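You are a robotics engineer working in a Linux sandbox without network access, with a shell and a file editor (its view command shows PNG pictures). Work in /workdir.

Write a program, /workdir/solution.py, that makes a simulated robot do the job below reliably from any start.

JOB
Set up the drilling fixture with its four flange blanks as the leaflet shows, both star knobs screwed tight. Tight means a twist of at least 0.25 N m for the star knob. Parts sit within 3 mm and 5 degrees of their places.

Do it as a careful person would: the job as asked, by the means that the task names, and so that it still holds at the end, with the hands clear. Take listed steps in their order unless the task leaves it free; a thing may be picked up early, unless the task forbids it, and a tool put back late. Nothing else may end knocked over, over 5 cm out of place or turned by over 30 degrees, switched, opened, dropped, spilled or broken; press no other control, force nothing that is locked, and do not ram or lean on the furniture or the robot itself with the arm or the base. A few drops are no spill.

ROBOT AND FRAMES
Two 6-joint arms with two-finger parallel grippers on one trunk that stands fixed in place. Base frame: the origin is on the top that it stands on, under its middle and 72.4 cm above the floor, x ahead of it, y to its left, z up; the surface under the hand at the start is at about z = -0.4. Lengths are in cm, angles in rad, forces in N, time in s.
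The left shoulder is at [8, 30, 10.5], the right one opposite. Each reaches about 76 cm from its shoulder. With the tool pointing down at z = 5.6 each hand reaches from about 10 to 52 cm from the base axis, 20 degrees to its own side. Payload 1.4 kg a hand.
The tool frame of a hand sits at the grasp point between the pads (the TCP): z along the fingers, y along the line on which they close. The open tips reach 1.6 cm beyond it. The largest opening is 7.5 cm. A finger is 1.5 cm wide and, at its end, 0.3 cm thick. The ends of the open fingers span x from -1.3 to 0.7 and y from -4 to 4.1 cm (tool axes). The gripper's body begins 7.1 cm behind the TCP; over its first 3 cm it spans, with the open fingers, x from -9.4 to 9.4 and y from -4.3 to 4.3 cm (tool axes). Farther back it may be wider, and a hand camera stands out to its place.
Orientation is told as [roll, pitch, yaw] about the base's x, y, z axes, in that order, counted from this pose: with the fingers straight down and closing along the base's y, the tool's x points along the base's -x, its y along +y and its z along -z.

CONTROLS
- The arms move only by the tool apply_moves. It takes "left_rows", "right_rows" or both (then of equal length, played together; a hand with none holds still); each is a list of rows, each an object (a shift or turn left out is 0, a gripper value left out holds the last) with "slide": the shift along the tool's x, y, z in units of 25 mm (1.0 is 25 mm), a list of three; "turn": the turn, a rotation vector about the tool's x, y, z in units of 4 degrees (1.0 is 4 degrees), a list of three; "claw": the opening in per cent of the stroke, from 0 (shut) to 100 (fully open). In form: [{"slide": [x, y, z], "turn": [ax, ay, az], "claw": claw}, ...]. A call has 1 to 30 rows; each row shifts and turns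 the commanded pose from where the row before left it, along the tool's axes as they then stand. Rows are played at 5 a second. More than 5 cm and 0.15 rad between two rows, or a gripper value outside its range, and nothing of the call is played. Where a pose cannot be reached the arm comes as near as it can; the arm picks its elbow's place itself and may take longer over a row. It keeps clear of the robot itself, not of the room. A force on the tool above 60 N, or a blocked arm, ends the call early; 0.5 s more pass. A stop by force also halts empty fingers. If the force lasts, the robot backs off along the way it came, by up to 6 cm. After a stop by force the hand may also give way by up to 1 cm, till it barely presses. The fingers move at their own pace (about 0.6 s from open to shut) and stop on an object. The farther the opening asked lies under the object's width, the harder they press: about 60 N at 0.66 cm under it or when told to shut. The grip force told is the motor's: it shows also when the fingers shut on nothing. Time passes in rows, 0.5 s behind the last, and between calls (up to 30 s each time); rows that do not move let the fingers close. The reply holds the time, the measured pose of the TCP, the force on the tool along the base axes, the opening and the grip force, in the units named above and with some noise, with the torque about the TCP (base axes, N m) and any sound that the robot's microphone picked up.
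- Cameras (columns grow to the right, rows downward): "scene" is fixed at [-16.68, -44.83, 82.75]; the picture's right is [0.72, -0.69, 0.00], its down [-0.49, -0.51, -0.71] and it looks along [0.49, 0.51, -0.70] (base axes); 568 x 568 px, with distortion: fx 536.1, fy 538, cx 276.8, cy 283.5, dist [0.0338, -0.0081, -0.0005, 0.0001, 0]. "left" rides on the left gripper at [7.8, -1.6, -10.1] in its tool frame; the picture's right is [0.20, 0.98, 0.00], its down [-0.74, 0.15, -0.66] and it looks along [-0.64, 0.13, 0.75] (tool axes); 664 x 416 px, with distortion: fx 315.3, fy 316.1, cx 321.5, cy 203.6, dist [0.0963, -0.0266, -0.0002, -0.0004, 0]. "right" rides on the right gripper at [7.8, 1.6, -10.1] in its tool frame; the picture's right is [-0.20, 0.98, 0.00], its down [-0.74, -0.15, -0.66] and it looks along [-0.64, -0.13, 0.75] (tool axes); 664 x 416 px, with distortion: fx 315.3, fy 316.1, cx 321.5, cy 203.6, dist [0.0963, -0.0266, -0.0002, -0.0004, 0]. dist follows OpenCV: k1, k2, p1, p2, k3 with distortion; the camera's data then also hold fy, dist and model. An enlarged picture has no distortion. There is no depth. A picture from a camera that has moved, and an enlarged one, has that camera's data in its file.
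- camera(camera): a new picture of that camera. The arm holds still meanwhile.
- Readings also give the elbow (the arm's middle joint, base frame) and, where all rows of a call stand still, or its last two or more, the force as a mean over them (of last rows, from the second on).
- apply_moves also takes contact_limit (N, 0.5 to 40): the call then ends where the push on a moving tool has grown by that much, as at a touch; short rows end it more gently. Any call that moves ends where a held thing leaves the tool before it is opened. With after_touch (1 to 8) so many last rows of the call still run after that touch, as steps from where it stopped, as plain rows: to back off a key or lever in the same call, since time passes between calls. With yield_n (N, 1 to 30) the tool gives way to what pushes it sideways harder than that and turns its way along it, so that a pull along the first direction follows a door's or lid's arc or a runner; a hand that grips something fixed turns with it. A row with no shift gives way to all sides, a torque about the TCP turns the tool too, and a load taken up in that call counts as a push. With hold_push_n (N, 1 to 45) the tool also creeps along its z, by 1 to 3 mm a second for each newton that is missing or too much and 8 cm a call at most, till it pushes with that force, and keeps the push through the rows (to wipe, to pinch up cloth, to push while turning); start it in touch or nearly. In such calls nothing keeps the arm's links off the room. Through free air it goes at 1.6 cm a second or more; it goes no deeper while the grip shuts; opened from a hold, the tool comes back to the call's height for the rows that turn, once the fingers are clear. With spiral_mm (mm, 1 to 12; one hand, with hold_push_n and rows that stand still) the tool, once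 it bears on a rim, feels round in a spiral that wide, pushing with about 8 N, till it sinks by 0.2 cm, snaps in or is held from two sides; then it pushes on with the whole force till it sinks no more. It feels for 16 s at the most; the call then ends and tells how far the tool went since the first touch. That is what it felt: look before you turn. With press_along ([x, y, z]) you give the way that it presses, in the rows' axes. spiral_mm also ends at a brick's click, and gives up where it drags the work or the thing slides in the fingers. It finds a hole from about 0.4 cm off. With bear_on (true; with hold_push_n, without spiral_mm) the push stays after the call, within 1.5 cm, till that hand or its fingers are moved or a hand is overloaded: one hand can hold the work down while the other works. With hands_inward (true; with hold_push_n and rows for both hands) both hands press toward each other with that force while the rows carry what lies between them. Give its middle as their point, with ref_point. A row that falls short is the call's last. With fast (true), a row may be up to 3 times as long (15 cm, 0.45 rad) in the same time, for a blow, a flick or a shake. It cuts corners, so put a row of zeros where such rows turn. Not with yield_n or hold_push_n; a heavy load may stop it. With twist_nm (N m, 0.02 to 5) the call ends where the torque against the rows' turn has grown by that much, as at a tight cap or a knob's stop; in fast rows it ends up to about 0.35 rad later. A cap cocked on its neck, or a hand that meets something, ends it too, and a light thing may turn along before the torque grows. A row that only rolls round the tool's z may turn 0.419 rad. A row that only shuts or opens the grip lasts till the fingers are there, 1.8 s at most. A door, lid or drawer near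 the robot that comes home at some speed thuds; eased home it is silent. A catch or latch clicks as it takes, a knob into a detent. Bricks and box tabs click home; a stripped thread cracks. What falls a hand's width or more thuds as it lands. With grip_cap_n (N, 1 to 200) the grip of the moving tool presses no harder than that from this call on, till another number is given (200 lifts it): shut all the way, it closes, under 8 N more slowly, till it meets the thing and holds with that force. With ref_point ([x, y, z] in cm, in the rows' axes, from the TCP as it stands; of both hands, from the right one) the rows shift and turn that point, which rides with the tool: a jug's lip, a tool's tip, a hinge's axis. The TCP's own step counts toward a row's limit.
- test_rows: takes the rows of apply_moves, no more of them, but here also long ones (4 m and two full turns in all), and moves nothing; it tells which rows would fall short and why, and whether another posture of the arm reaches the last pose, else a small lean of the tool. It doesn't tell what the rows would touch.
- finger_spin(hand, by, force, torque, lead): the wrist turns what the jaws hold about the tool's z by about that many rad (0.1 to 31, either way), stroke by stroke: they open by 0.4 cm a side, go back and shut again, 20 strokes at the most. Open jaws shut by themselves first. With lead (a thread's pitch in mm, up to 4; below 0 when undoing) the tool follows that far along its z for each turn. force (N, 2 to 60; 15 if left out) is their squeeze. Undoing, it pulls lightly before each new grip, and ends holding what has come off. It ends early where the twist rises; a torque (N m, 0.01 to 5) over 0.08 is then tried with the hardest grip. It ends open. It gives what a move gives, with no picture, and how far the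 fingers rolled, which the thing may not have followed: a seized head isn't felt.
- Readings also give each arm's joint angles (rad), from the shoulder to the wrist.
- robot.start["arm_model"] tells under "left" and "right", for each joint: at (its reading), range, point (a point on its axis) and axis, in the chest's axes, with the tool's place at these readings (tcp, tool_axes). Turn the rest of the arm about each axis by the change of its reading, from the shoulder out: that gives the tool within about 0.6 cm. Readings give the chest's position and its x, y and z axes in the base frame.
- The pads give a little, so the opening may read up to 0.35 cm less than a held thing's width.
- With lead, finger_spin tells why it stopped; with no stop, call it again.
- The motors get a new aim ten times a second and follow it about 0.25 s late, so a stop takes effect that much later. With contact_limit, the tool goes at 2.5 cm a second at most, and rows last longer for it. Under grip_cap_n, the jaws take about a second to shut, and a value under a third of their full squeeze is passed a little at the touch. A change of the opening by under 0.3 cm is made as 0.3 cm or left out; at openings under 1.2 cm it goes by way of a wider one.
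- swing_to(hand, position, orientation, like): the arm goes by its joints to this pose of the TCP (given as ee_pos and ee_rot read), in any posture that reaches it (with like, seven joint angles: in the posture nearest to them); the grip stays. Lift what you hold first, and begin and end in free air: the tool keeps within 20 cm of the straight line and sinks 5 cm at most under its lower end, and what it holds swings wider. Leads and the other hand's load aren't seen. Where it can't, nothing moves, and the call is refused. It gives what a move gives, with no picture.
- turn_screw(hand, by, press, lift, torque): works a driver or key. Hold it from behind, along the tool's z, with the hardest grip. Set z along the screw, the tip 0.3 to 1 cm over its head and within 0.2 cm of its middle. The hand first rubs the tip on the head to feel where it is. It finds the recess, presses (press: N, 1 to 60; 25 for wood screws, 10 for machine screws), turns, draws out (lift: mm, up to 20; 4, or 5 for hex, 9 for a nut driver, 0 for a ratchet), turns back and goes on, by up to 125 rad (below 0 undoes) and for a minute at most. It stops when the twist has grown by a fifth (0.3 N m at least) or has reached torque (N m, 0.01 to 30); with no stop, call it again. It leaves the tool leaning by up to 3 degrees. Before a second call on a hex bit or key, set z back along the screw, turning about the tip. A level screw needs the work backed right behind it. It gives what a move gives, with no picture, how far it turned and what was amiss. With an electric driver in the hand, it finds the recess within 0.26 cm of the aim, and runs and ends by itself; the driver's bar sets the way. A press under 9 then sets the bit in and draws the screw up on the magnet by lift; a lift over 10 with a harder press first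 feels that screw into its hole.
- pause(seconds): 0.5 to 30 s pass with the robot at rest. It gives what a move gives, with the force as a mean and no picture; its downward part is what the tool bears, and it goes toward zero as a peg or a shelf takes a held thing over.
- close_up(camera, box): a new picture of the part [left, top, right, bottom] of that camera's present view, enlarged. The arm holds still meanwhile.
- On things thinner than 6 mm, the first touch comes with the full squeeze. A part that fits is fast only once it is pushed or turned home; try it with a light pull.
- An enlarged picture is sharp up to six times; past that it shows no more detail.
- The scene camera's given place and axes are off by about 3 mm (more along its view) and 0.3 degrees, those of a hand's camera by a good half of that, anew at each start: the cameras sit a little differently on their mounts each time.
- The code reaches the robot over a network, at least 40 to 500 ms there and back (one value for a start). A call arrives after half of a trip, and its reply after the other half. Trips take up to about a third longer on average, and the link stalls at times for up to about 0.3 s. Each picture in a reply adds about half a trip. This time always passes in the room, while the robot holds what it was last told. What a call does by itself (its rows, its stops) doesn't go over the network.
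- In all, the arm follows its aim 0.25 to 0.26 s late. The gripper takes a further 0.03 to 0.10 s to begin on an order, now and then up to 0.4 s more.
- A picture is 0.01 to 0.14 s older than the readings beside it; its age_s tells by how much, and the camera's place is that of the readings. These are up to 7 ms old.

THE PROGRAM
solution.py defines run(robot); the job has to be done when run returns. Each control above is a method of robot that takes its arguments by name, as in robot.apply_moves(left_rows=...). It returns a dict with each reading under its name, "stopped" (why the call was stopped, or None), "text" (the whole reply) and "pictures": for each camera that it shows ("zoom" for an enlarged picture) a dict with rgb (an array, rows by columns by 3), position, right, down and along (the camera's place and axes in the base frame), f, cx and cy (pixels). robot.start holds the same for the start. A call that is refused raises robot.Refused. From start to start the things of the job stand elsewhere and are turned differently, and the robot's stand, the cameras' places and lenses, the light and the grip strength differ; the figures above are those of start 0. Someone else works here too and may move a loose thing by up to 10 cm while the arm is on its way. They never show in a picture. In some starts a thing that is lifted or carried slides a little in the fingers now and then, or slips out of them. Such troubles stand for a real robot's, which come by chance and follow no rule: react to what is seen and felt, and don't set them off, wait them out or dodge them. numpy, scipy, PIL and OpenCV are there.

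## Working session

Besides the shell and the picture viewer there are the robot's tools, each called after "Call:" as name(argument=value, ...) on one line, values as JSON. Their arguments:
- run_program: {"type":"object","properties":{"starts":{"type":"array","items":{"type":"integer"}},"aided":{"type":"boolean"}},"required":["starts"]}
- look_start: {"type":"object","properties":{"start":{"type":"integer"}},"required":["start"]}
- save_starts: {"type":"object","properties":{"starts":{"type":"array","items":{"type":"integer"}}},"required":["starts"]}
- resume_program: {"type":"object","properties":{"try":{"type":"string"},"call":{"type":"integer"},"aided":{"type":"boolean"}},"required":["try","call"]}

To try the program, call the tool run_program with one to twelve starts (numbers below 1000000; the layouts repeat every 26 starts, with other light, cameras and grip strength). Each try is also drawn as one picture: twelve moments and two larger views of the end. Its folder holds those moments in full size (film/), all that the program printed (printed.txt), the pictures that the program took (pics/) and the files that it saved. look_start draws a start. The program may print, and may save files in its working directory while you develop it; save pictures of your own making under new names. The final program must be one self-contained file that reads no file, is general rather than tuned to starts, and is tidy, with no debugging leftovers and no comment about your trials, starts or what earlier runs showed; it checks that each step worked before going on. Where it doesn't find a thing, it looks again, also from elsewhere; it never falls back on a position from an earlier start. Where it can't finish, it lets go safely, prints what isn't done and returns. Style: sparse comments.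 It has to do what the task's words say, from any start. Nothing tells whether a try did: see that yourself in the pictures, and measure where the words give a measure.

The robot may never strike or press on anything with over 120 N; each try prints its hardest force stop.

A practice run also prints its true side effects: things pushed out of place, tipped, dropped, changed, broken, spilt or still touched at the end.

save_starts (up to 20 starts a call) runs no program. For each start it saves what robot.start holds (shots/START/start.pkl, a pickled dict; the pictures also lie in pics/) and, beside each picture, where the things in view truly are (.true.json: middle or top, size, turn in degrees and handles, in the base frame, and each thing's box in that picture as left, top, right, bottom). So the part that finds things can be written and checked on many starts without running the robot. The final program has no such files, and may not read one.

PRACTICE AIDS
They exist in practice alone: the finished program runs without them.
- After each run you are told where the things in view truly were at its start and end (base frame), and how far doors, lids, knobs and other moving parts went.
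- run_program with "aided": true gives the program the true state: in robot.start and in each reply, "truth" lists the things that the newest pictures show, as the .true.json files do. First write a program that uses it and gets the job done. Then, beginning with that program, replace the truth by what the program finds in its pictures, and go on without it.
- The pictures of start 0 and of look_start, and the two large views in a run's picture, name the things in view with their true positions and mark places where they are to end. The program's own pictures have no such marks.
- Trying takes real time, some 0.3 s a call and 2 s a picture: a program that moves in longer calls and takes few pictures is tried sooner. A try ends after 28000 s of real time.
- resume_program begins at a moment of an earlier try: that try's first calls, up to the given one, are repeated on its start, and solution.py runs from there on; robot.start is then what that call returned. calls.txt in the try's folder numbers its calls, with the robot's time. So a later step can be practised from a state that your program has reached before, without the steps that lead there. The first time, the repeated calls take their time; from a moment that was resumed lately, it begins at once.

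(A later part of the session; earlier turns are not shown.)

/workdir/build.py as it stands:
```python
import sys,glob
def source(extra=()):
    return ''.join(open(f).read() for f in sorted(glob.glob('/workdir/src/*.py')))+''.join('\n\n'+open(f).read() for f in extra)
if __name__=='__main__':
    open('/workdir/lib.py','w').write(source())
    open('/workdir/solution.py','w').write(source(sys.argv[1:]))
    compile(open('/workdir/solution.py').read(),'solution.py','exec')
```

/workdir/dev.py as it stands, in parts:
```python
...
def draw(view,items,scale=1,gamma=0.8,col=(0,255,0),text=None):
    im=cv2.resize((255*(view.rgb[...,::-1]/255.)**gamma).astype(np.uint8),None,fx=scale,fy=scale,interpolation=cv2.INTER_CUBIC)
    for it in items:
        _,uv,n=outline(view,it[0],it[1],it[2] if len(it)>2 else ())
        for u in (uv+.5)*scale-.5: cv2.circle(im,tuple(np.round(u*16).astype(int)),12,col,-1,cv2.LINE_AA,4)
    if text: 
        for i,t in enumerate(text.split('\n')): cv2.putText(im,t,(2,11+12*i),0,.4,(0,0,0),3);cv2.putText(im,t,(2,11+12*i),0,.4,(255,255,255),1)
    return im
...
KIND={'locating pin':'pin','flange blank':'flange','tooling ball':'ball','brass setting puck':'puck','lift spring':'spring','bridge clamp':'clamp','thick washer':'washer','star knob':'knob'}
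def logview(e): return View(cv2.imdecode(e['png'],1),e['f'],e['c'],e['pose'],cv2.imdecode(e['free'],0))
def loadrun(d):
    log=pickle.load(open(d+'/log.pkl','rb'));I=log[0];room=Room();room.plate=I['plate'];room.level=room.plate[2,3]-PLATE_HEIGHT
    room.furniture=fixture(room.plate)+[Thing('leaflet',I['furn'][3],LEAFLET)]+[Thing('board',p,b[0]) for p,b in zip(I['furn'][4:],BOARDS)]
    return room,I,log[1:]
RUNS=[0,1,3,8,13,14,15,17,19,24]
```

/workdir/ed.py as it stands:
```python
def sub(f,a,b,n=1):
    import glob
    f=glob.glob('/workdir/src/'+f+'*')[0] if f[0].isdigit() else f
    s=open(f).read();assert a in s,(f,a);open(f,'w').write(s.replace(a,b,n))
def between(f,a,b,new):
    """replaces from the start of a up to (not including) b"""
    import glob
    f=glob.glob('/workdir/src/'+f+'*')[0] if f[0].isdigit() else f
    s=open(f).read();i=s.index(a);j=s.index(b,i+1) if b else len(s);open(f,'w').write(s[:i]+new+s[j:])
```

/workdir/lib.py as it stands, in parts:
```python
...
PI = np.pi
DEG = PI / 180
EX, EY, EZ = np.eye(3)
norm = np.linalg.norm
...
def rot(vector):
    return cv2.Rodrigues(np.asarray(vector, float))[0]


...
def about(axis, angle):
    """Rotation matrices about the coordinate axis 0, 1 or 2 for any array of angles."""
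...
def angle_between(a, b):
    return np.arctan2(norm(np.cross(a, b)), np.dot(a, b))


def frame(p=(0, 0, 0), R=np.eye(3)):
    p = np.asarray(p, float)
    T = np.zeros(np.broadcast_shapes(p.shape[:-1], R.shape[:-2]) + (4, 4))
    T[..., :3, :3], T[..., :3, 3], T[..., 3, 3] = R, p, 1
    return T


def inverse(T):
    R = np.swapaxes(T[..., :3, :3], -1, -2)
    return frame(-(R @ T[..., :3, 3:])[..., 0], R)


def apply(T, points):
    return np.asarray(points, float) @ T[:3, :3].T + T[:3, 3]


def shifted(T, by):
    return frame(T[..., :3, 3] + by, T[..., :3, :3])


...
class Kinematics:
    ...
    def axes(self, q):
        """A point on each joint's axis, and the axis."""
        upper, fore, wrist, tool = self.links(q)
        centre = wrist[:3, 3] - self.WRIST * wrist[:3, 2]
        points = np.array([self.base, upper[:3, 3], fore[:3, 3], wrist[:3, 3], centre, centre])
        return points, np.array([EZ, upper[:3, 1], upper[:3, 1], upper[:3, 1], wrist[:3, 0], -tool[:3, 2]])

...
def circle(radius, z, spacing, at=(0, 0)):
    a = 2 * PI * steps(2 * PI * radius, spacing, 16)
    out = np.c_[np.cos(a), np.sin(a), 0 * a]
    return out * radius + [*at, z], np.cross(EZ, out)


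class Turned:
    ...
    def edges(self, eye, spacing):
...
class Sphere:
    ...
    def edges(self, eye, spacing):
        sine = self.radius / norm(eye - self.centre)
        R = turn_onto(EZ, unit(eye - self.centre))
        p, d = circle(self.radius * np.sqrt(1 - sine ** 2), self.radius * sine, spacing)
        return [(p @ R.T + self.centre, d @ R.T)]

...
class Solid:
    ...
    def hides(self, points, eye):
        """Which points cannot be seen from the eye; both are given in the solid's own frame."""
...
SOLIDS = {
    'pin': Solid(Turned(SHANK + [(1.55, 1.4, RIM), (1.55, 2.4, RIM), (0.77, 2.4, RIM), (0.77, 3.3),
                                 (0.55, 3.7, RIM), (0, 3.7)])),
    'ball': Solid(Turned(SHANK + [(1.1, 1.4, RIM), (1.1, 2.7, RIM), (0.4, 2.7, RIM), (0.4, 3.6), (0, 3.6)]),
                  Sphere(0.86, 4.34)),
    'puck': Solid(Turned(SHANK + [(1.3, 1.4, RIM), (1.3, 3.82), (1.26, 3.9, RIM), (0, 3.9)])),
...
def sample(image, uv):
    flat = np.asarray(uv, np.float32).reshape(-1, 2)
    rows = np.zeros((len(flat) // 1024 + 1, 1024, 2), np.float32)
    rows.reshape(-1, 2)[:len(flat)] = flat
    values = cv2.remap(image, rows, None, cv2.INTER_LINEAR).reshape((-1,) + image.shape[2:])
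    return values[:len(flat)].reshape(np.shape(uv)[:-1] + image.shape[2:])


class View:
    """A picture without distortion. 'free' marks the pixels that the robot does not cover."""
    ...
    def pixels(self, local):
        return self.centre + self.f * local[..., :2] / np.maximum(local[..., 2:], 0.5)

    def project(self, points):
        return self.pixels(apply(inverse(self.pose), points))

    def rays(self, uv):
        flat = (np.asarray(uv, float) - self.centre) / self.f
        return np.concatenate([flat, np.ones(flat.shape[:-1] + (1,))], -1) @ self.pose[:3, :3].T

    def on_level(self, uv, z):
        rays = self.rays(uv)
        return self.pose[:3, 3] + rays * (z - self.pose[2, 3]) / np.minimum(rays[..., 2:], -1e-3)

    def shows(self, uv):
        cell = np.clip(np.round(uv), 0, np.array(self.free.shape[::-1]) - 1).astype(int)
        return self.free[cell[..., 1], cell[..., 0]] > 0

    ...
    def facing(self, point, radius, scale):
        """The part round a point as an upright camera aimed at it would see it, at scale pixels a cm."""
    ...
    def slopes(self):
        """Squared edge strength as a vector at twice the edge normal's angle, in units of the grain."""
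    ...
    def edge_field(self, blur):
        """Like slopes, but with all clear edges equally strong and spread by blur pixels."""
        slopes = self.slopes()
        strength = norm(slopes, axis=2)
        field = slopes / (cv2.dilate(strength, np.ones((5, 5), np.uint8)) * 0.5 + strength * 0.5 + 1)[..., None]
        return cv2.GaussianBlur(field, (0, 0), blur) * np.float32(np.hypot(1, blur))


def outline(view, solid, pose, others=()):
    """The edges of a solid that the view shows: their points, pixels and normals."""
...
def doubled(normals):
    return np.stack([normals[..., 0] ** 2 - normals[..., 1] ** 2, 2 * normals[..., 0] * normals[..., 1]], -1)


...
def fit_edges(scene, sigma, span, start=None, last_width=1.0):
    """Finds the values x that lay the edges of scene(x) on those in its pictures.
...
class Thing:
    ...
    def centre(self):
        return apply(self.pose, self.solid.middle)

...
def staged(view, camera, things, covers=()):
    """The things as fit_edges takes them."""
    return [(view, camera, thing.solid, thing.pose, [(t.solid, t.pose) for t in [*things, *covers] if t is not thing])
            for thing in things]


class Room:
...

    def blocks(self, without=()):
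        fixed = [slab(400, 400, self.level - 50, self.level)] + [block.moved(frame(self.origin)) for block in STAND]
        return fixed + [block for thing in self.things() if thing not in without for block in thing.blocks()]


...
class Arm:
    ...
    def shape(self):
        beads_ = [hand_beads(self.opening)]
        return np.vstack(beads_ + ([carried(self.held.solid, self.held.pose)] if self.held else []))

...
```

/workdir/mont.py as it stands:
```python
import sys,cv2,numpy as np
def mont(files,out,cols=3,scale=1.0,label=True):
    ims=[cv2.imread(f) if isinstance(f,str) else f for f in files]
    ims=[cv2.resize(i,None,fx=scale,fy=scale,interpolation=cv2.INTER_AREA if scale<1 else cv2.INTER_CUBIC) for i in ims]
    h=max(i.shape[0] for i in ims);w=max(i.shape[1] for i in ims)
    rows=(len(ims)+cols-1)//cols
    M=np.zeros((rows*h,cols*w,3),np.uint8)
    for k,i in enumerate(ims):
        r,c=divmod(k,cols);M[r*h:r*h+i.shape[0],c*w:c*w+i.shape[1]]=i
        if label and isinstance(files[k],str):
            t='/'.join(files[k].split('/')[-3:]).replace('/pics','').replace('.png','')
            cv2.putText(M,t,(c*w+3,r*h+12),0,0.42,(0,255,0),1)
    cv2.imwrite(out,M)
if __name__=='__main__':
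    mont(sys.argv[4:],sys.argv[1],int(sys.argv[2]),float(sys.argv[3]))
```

View /tmp/a.png

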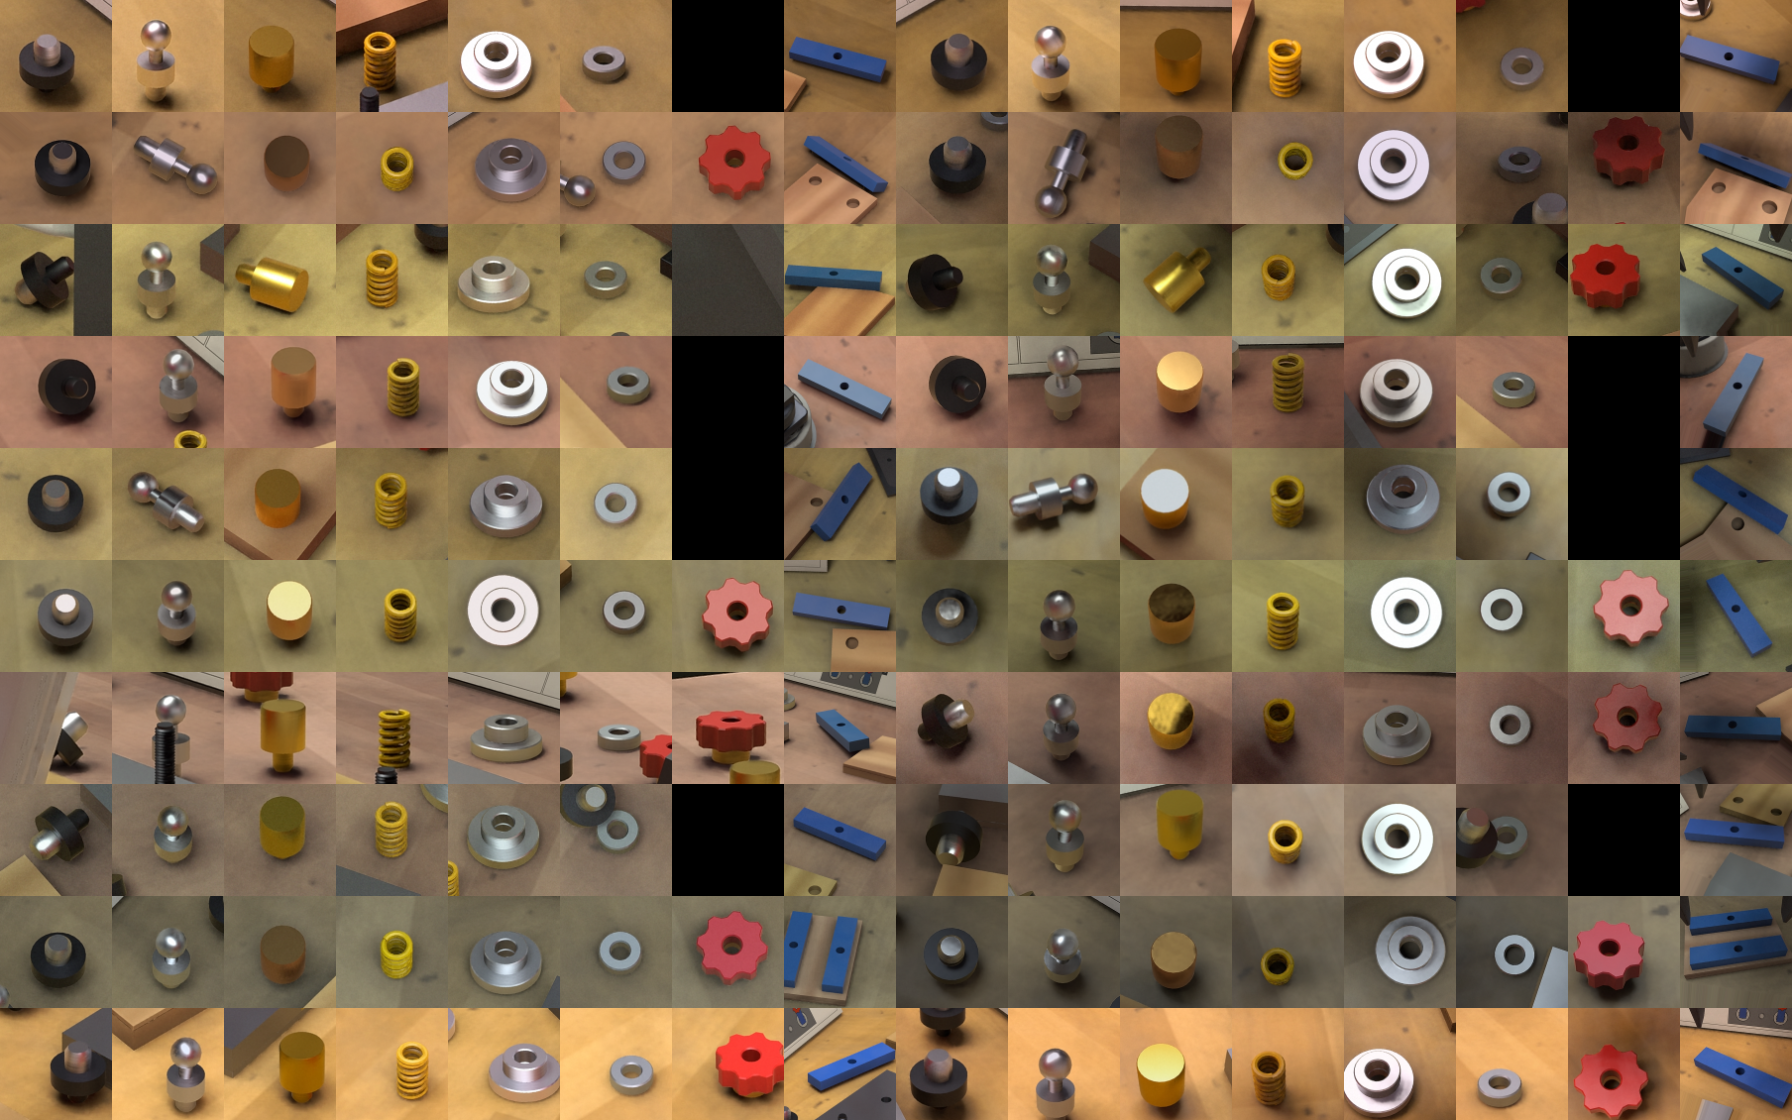

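```bash
cd /workdir && cat > src/70_spot.py <<'E'


# ---------------------------------------------------------------- finding the parts

RESTING_TILTS = {'pin': (0, 25, 51, 90, 128), 'ball': (0, 96), 'puck': (0, 90, 180), 'spring': (0, 90),
                 'flange': (0, 25, 90, 132, 180), 'washer': (0, 30, 90), 'knob': (0, 48, 90, 180),
                 'clamp': (0, 39, 90, 180)}


def coarse_scale(kind):
    return 5 if kind == 'clamp' else 9


@functools.lru_cache(None)
def templates(kind, elevation, distance):
    """The edges of a part in all its resting poses, seen from the south."""
    solid, turns, cells, normals, sizes = SOLIDS[kind], [], [], [], []
    R = about(0, -PI / 2 - elevation * DEG)
    view = View(np.zeros((201, 201, 1), np.uint8), coarse_scale(kind) * distance, (100, 100), frame(-distance * R[:, 2], R))
    for tilt in RESTING_TILTS[kind]:
        headings = range(0, 360, 8 if kind == 'clamp' else 15 if kind == 'ball' else 20)
        if tilt in (0, 180):
            headings = {'clamp': range(0, 180, 8), 'knob': range(0, 45, 9)}.get(kind, [0])
        for heading in headings:
            turn = about(2, heading * DEG) @ about(0, tilt * DEG)
            _, uv, across = outline(view, solid, frame(-turn @ solid.middle, turn))
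            some = np.linspace(0, len(uv) - 1, 64).astype(int)
            turns.append(turn)
            cells.append(np.round(uv[some] - 100).astype(np.int32))
            normals.append(doubled(across[some]).astype(np.float32))
            sizes.append(len(uv) * solid.spacing)
    return np.array(turns), np.array(cells), np.array(normals), np.array(sizes)


def guesses(crop, kind, reach):
    """The resting poses of a part that match the middle of the crop best, with their scores."""
    scale = coarse_scale(kind)
    sight, distance = crop.pose[:3, 2], crop.f / scale
    turns, cells, normals, sizes = templates(kind, 7 * round(np.arcsin(-sight[2]) / DEG / 7), 18 if distance < 30 else 70)
    field = crop.edge_field(1.1)
    way = np.arange(-int(reach * scale), int(reach * scale) + 1, 2)
    spots = np.array(list(itertools.product(way, way))) + crop.centre.astype(int)
    stride = np.array([1, field.shape[1]])
    flat = field.reshape(-1, 2)
    scores = np.array([flat.take((spots @ stride)[:, None] + c @ stride, axis=0, mode='clip').reshape(len(spots), -1) @
                       n.ravel() for c, n in zip(cells, normals)]) / cells.shape[1]
    bearing = about(2, np.arctan2(crop.pose[1, 0], crop.pose[0, 0]))
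    found = []
    for k in np.argsort(-scores.max(1) - 0.05 * (turns[:, 2, 2] > 0.99))[:8]:
        R = bearing @ turns[k]
        if all(angle_between(R[:, 2], pose[:3, 2]) > 0.4 for _, _, pose in found):
            middle = crop.pose[:3, 3] + distance * crop.rays(spots[scores[k].argmax()])
            found.append((scores[k].max(), kind, frame(middle - R @ SOLIDS[kind].middle, R)))
    return found[:3]


def grounded(room, solid, pose, eye):
    """The pose moved along the line of sight until the solid rests on what lies there."""
    middle = apply(pose, solid.middle)
    ray = (middle - eye) / (middle - eye)[2]
    lowest = apply(pose, solid.hull)[:, 2].min()
    for thing in room.furniture:
        if thing.kind in ('plate', 'board'):
            top = apply(thing.pose, thing.solid.hull)[:, 2].max()
            under = np.r_[(middle + ray * (top - lowest))[:2], top - 0.5]
            if thing.blocks()[0].distance(under) < -0.3:
                return shifted(pose, ray * (top - lowest))
    return shifted(pose, ray * (room.level - lowest))


def swayed(solid, pose, x):
    """The pose shifted, and turned about the solid's middle, along the base's axes."""
    R = rot(x[3:6]) @ pose[:3, :3]
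    return frame(apply(pose, solid.middle) + x[:3] - R @ solid.middle, R)


def colours(view, thing):
    """Lower quartile, median and upper quartile of the thing's tones; lightness counts from its surroundings."""
    middle = apply(inverse(view.pose), thing.centre())
    way = np.linspace(-1.4, 1.4, 27) * thing.solid.reach
    uv = view.pixels(middle + np.array(list(itertools.product(way, way, [0]))))
    uv = uv[view.shows(uv)]
    back = inverse(thing.pose)
    behind = view.pose[:3, 3] + view.rays(uv) * (middle[2] + 2 * thing.solid.reach)
    own = thing.solid.hides(apply(back, behind), apply(back, view.pose[:3, 3]))
    if own.all() or not own.any():
        return np.zeros((3, 3))
    tones = sample(view.tones(1.0), uv)
    return np.percentile(tones[own] - [np.percentile(tones[~own, 0], 70), 0, 0], [20, 50, 80], axis=0).T


def looks_like(kind, tones):
    light, red, yellow = tones
    return True


def refit(room, view, thing, sigma=(0.5, 0.5, 0.3, 0.12, 0.12, 0.2), span=0.3):
    """Fits a part's pose to the picture; 'score' is the share of its edges that are there."""
    solid, pose = thing.solid, thing.pose
    covers = [t for t in room.furniture + room.fitted if t.kind != 'leaflet' and t is not thing and
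              norm(t.centre() - thing.centre()) < t.solid.reach + 9]
    scale = view.f / norm(thing.centre() - view.pose[:3, 3])
    fit = fit_edges(lambda x: staged(view, view.pose, [Thing(thing.kind, swayed(solid, pose, x))], covers),
                    sigma, span * scale, last_width=max(0.9, 0.045 * scale))
    found = Thing(thing.kind, swayed(solid, pose, fit.x))
    shown = fit.count / max(len(solid.edges(apply(inverse(found.pose), view.pose[:3, 3]))[0]), 1)
    found.score, found.shown, found.scale = fit.score, shown, scale
    found.merit = (fit.score - 0.3) * (fit.count * solid.spacing) ** 0.5
    return found


def identify(room, view, point, kinds, reach=1.7):
    """The part that the picture shows near the point, if any."""
    crop = view.facing(point, reach + 3.3, 9)
    found = [guess for kind in kinds if kind != 'clamp' for guess in guesses(crop, kind, reach)]
    if 'clamp' in kinds and (len(kinds) == 1 or np.percentile(crop.tones(1.0)[30:-30, 30:-30, 2], 15) < -0.15):
        found += guesses(view.facing(point, 13, 5), 'clamp', 6.5)
    found.sort(key=lambda guess: -guess[0])
    scale = np.clip(view.f / norm(point - view.pose[:3, 3]), 12, 24)
    best = None
    for score, kind, pose in found[:5]:
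        if score < max(0.22, 0.7 * found[0][0]):
            break
        thing = Thing(kind, grounded(room, SOLIDS[kind], pose, view.pose[:3, 3]))
        near = view.facing(thing.centre(), 1.4 * thing.solid.reach, scale)
        thing = refit(room, near, thing)
        thing.tones, thing.coarse = colours(near, thing), score
        if looks_like(kind, thing.tones) and (best is None or thing.merit > best.merit):
            best = thing
    return best


def notable_points(room, view):
    """Places on the table where edges of many directions meet."""
    scale = view.f / norm(view.on_level(np.array(view.free.shape[::-1]) * [0.5, 0.4], room.level) - view.pose[:3, 3])
    field = view.edge_field(0.7)
    found = np.zeros((0, 3))
    for blur in (0.9 * max(scale, 6), 0.55 * max(scale, 6)):
        variety = cv2.GaussianBlur(norm(field, axis=2), (0, 0), blur) - norm(cv2.GaussianBlur(field, (0, 0), blur), axis=2)
        variety -= np.median(variety[view.free > 0]) if view.free.any() else 0
        peaks = np.argwhere((variety == cv2.dilate(variety, np.ones((5, 5)))) & (variety > 0.8 / max(blur, 9)))
        for peak in peaks[np.argsort(-variety[tuple(peaks.T)])]:
            point = view.on_level(peak[::-1], room.level + 1.5)
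            if (norm(found - point, axis=1) > 1.8).all():
                found = np.vstack([found, point])
    sharp = view.f / norm(found - view.pose[:3, 3], axis=1) > 5
    return found[sharp & room.is_open(found)]
E
python - <<'E'
from ed import *
sub('50','''    def blocks(self, without''','''    def is_open(self, points):
        """Which points lie where a part may be: within reach, off the robot and not behind the leaflet."""
        reach = np.hypot(points[:, 0] - 6, abs(points[:, 1]) - 30)
        good = (reach < 74) & (reach > 4.5) & (points[:, 0] > -20) & (norm(points[:, :2], axis=1) > 5.5)
        for thing in self.furniture:
            if thing.kind == 'leaflet':
                local = apply(inverse(thing.pose), points)
                good &= (local[:, 2] > -0.5) | (abs(local[:, 0]) > 21 - local[:, 2] / 2)
        return good

    def blocks(self, without''')
sub('40','''        slopes = self.slopes()
        strength = norm(slopes, axis=2)
        field = slopes / (cv2.dilate(strength, np.ones((5, 5), np.uint8)) * 0.5 + strength * 0.5 + 1)[..., None]
        return cv2.GaussianBlur(field, (0, 0), blur) * np.float32(np.hypot(1, blur))''','''        strength = norm(self.slopes(), axis=2)
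        field = self.slopes() / (cv2.dilate(strength, np.ones((5, 5), np.uint8)) * 0.5 + strength * 0.5 + 1)[..., None]
        return cv2.GaussianBlur(field, (0, 0), blur) * np.float32(np.hypot(1, blur))''')
E
python build.py exp/e5.py; cat > t_det.py <<'E'
import os;os.environ['OPENBLAS_NUM_THREADS']='1'
from dev import *
from multiprocessing import Pool
cv2.setNumThreads(1)
def one(s):
    room,I,log=loadrun(f'runs/011_start{s}');T=[t for t in I['truth'].values() if t['name'] in KIND];C=np.array([t['centre'] for t in T]);out=[];t0=time.time();npnt=0;miss=[]
    for i,e in enumerate(log):
        if e['tag'] not in sys.argv[1:]: continue
        v=logview(e)
        P=notable_points(room,v) if 't' not in e else [np.array(e['t']['centre'])];npnt+=len(P)
        if 't' not in e: miss+=[(KIND[t['name']],e['tag']) for t,c in zip(T,C) if v.shows(v.project(c+circle(2,0,9)[0])).all() and v.f/norm(c-v.pose[:3,3])>7 and (not len(P) or norm(P-c,axis=1).min()>2.7)]
        for p in P:
            f=identify(room,v,p,list(SOLIDS))
            if f is None:
                if 't' in e: miss.append((KIND[e['t']['name']],e['tag']))
                continue
            d=norm(C-f.centre(),axis=1);t=T[d.argmin()] if d.min()<2.2 else None
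            r=f.solid.reach*1.3;im=cv2.resize(draw(v.facing(f.centre(),r,48/r),[(f.solid,f.pose)],1,.7),(96,96))
            out.append(dict(s=s,i=i,tag=e['tag'],kind=f.kind,score=f.score,shown=f.shown,merit=f.merit,coarse=f.coarse,tones=f.tones,c=f.centre(),scale=v.f/norm(p-v.pose[:3,3]),tilt=angle_between(f.pose[:3,2],EZ)/DEG,t=t,ok=t is not None and KIND[t['name']]==f.kind,im=im))
    print(s,npnt,'%.0fs'%(time.time()-t0),miss);return out
if __name__=='__main__':
    with Pool(2) as p: R=sum(p.map(one,RUNS),[])
    pickle.dump(R,open(f'/tmp/det_{sys.argv[1]}.pkl','wb'))
E
cat > t_show.py <<'E'
from dev import *
R=sum([pickle.load(open(f'/tmp/det_{n}.pkl','rb')) for n in sys.argv[1:]],[]);np.set_printoptions(precision=2)
def lab(r):
    im=r['im'].copy();cv2.putText(im,f"{r['kind'][:4]} {r['score']:.2f} {r['shown']:.1f}",(1,9),0,.35,(255,255,255));cv2.putText(im,f"{r['s']}/{r['i']} T{r['tilt']:.0f}",(1,93),0,.35,(255,255,255));return im
for r in R:
    if r['kind']=='knob' and r['score']>.5 and r['tones'][1,1]>.3 and r['t'] is None: r['ok']=True;r['t']=dict(tilt=0)
for k in SOLIDS:
    G=[r for r in R if r['ok'] and r['kind']==k and r['shown']>.7];T=np.array([r['tones'] for r in G]).reshape(-1,9)
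    print(k,len(G),'score',np.percentile([r['score'] for r in G],[0,5,50]),'coarse',np.percentile([r['coarse'] for r in G],[0,5]),'\n   ',T.min(0),'\n   ',T.max(0))
bad=sorted([r for r in R if not r['ok']],key=lambda r:-r['score']*min(1,r['shown']/.6))[:54]
weak=sorted([r for r in R if r['ok'] and r['shown']>.6],key=lambda r:r['score'])[:18]
tilt=sorted([r for r in R if r['ok'] and r['shown']>.6],key=lambda r:-abs(r['tilt']-r['t']['tilt']))[:18]
mont([lab(r) for r in weak+tilt+bad],'/tmp/a.png',18,1)
E
python t_det.py zoom close && python t_show.py zoom
```

```text
3 32 7s [('pin', 'zoom'), ('washer', 'zoom'), ('knob', 'zoom')]
8 32 4s [('pin', 'zoom')]
13 32 4s []
14 34 5s []
pin 72 score [0.28 0.69 0.81] coarse [0.28 0.38] 
    [-1.49 -1.29 -1.21 -0.08 -0.06 -0.03 -0.13 -0.1  -0.03] 
    [-0.19 -0.06  0.02  0.14  0.2   0.28  0.17  0.32  0.49]
ball 16 score [0.65 0.67 0.76] coarse [0.25 0.29] 
    [-0.68 -0.47 -0.38 -0.05 -0.    0.08 -0.04  0.03  0.24] 
    [-0.15 -0.04  0.12  0.17  0.27  0.29  0.14  0.48  0.64]
puck 19 score [0.83 0.83 0.89] coarse [0.42 0.43] 
    [-1.04 -0.91 -0.74 -0.03 -0.03  0.25 -0.04 -0.03  0.6 ] 
    [-0.42  0.55  0.55  0.38  0.47  0.53  1.31  2.07  2.35]
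spring 39 score [0.68 0.72 0.81] coarse [0.45 0.58] 
    [-1.38 -1.07 -0.61  0.11  0.13  0.14  0.85  1.06  1.16] 
    [-0.33 -0.1   0.04  0.45  0.5   0.54  1.26  1.68  1.93]
flange 78 score [0.63 0.66 0.74] coarse [0.37 0.52] 
    [-0.54 -0.37 -0.05 -0.06 -0.05 -0.05 -0.08 -0.06 -0.04] 
    [0.73 0.81 0.82 0.18 0.21 0.26 0.13 0.21 0.49]
washer 38 score [0.51 0.59 0.76] coarse [0.46 0.51] 
    [-0.65 -0.47 -0.15 -0.09 -0.08 -0.05 -0.09 -0.09 -0.06] 
    [0.54 0.73 0.77 0.11 0.12 0.26 0.11 0.16 0.49]
knob 12 score [0.76 0.78 0.83] coarse [0.35 0.44] 
    [-1.19 -1.02 -0.6   0.35  0.38  0.4   0.21  0.22  0.27] 
    [-0.07  0.2   0.21  1.2   1.31  1.36  0.89  0.95  0.99]
clamp 37 score [0.62 0.76 0.95] coarse [0.51 0.54] 
    [-0.89 -0.7  -0.49 -0.6  -0.51 -0.43 -0.83 -0.78 -0.63] 
    [ 0.02  0.06  0.14 -0.11 -0.08  0.24 -0.24 -0.22  0.36]
```

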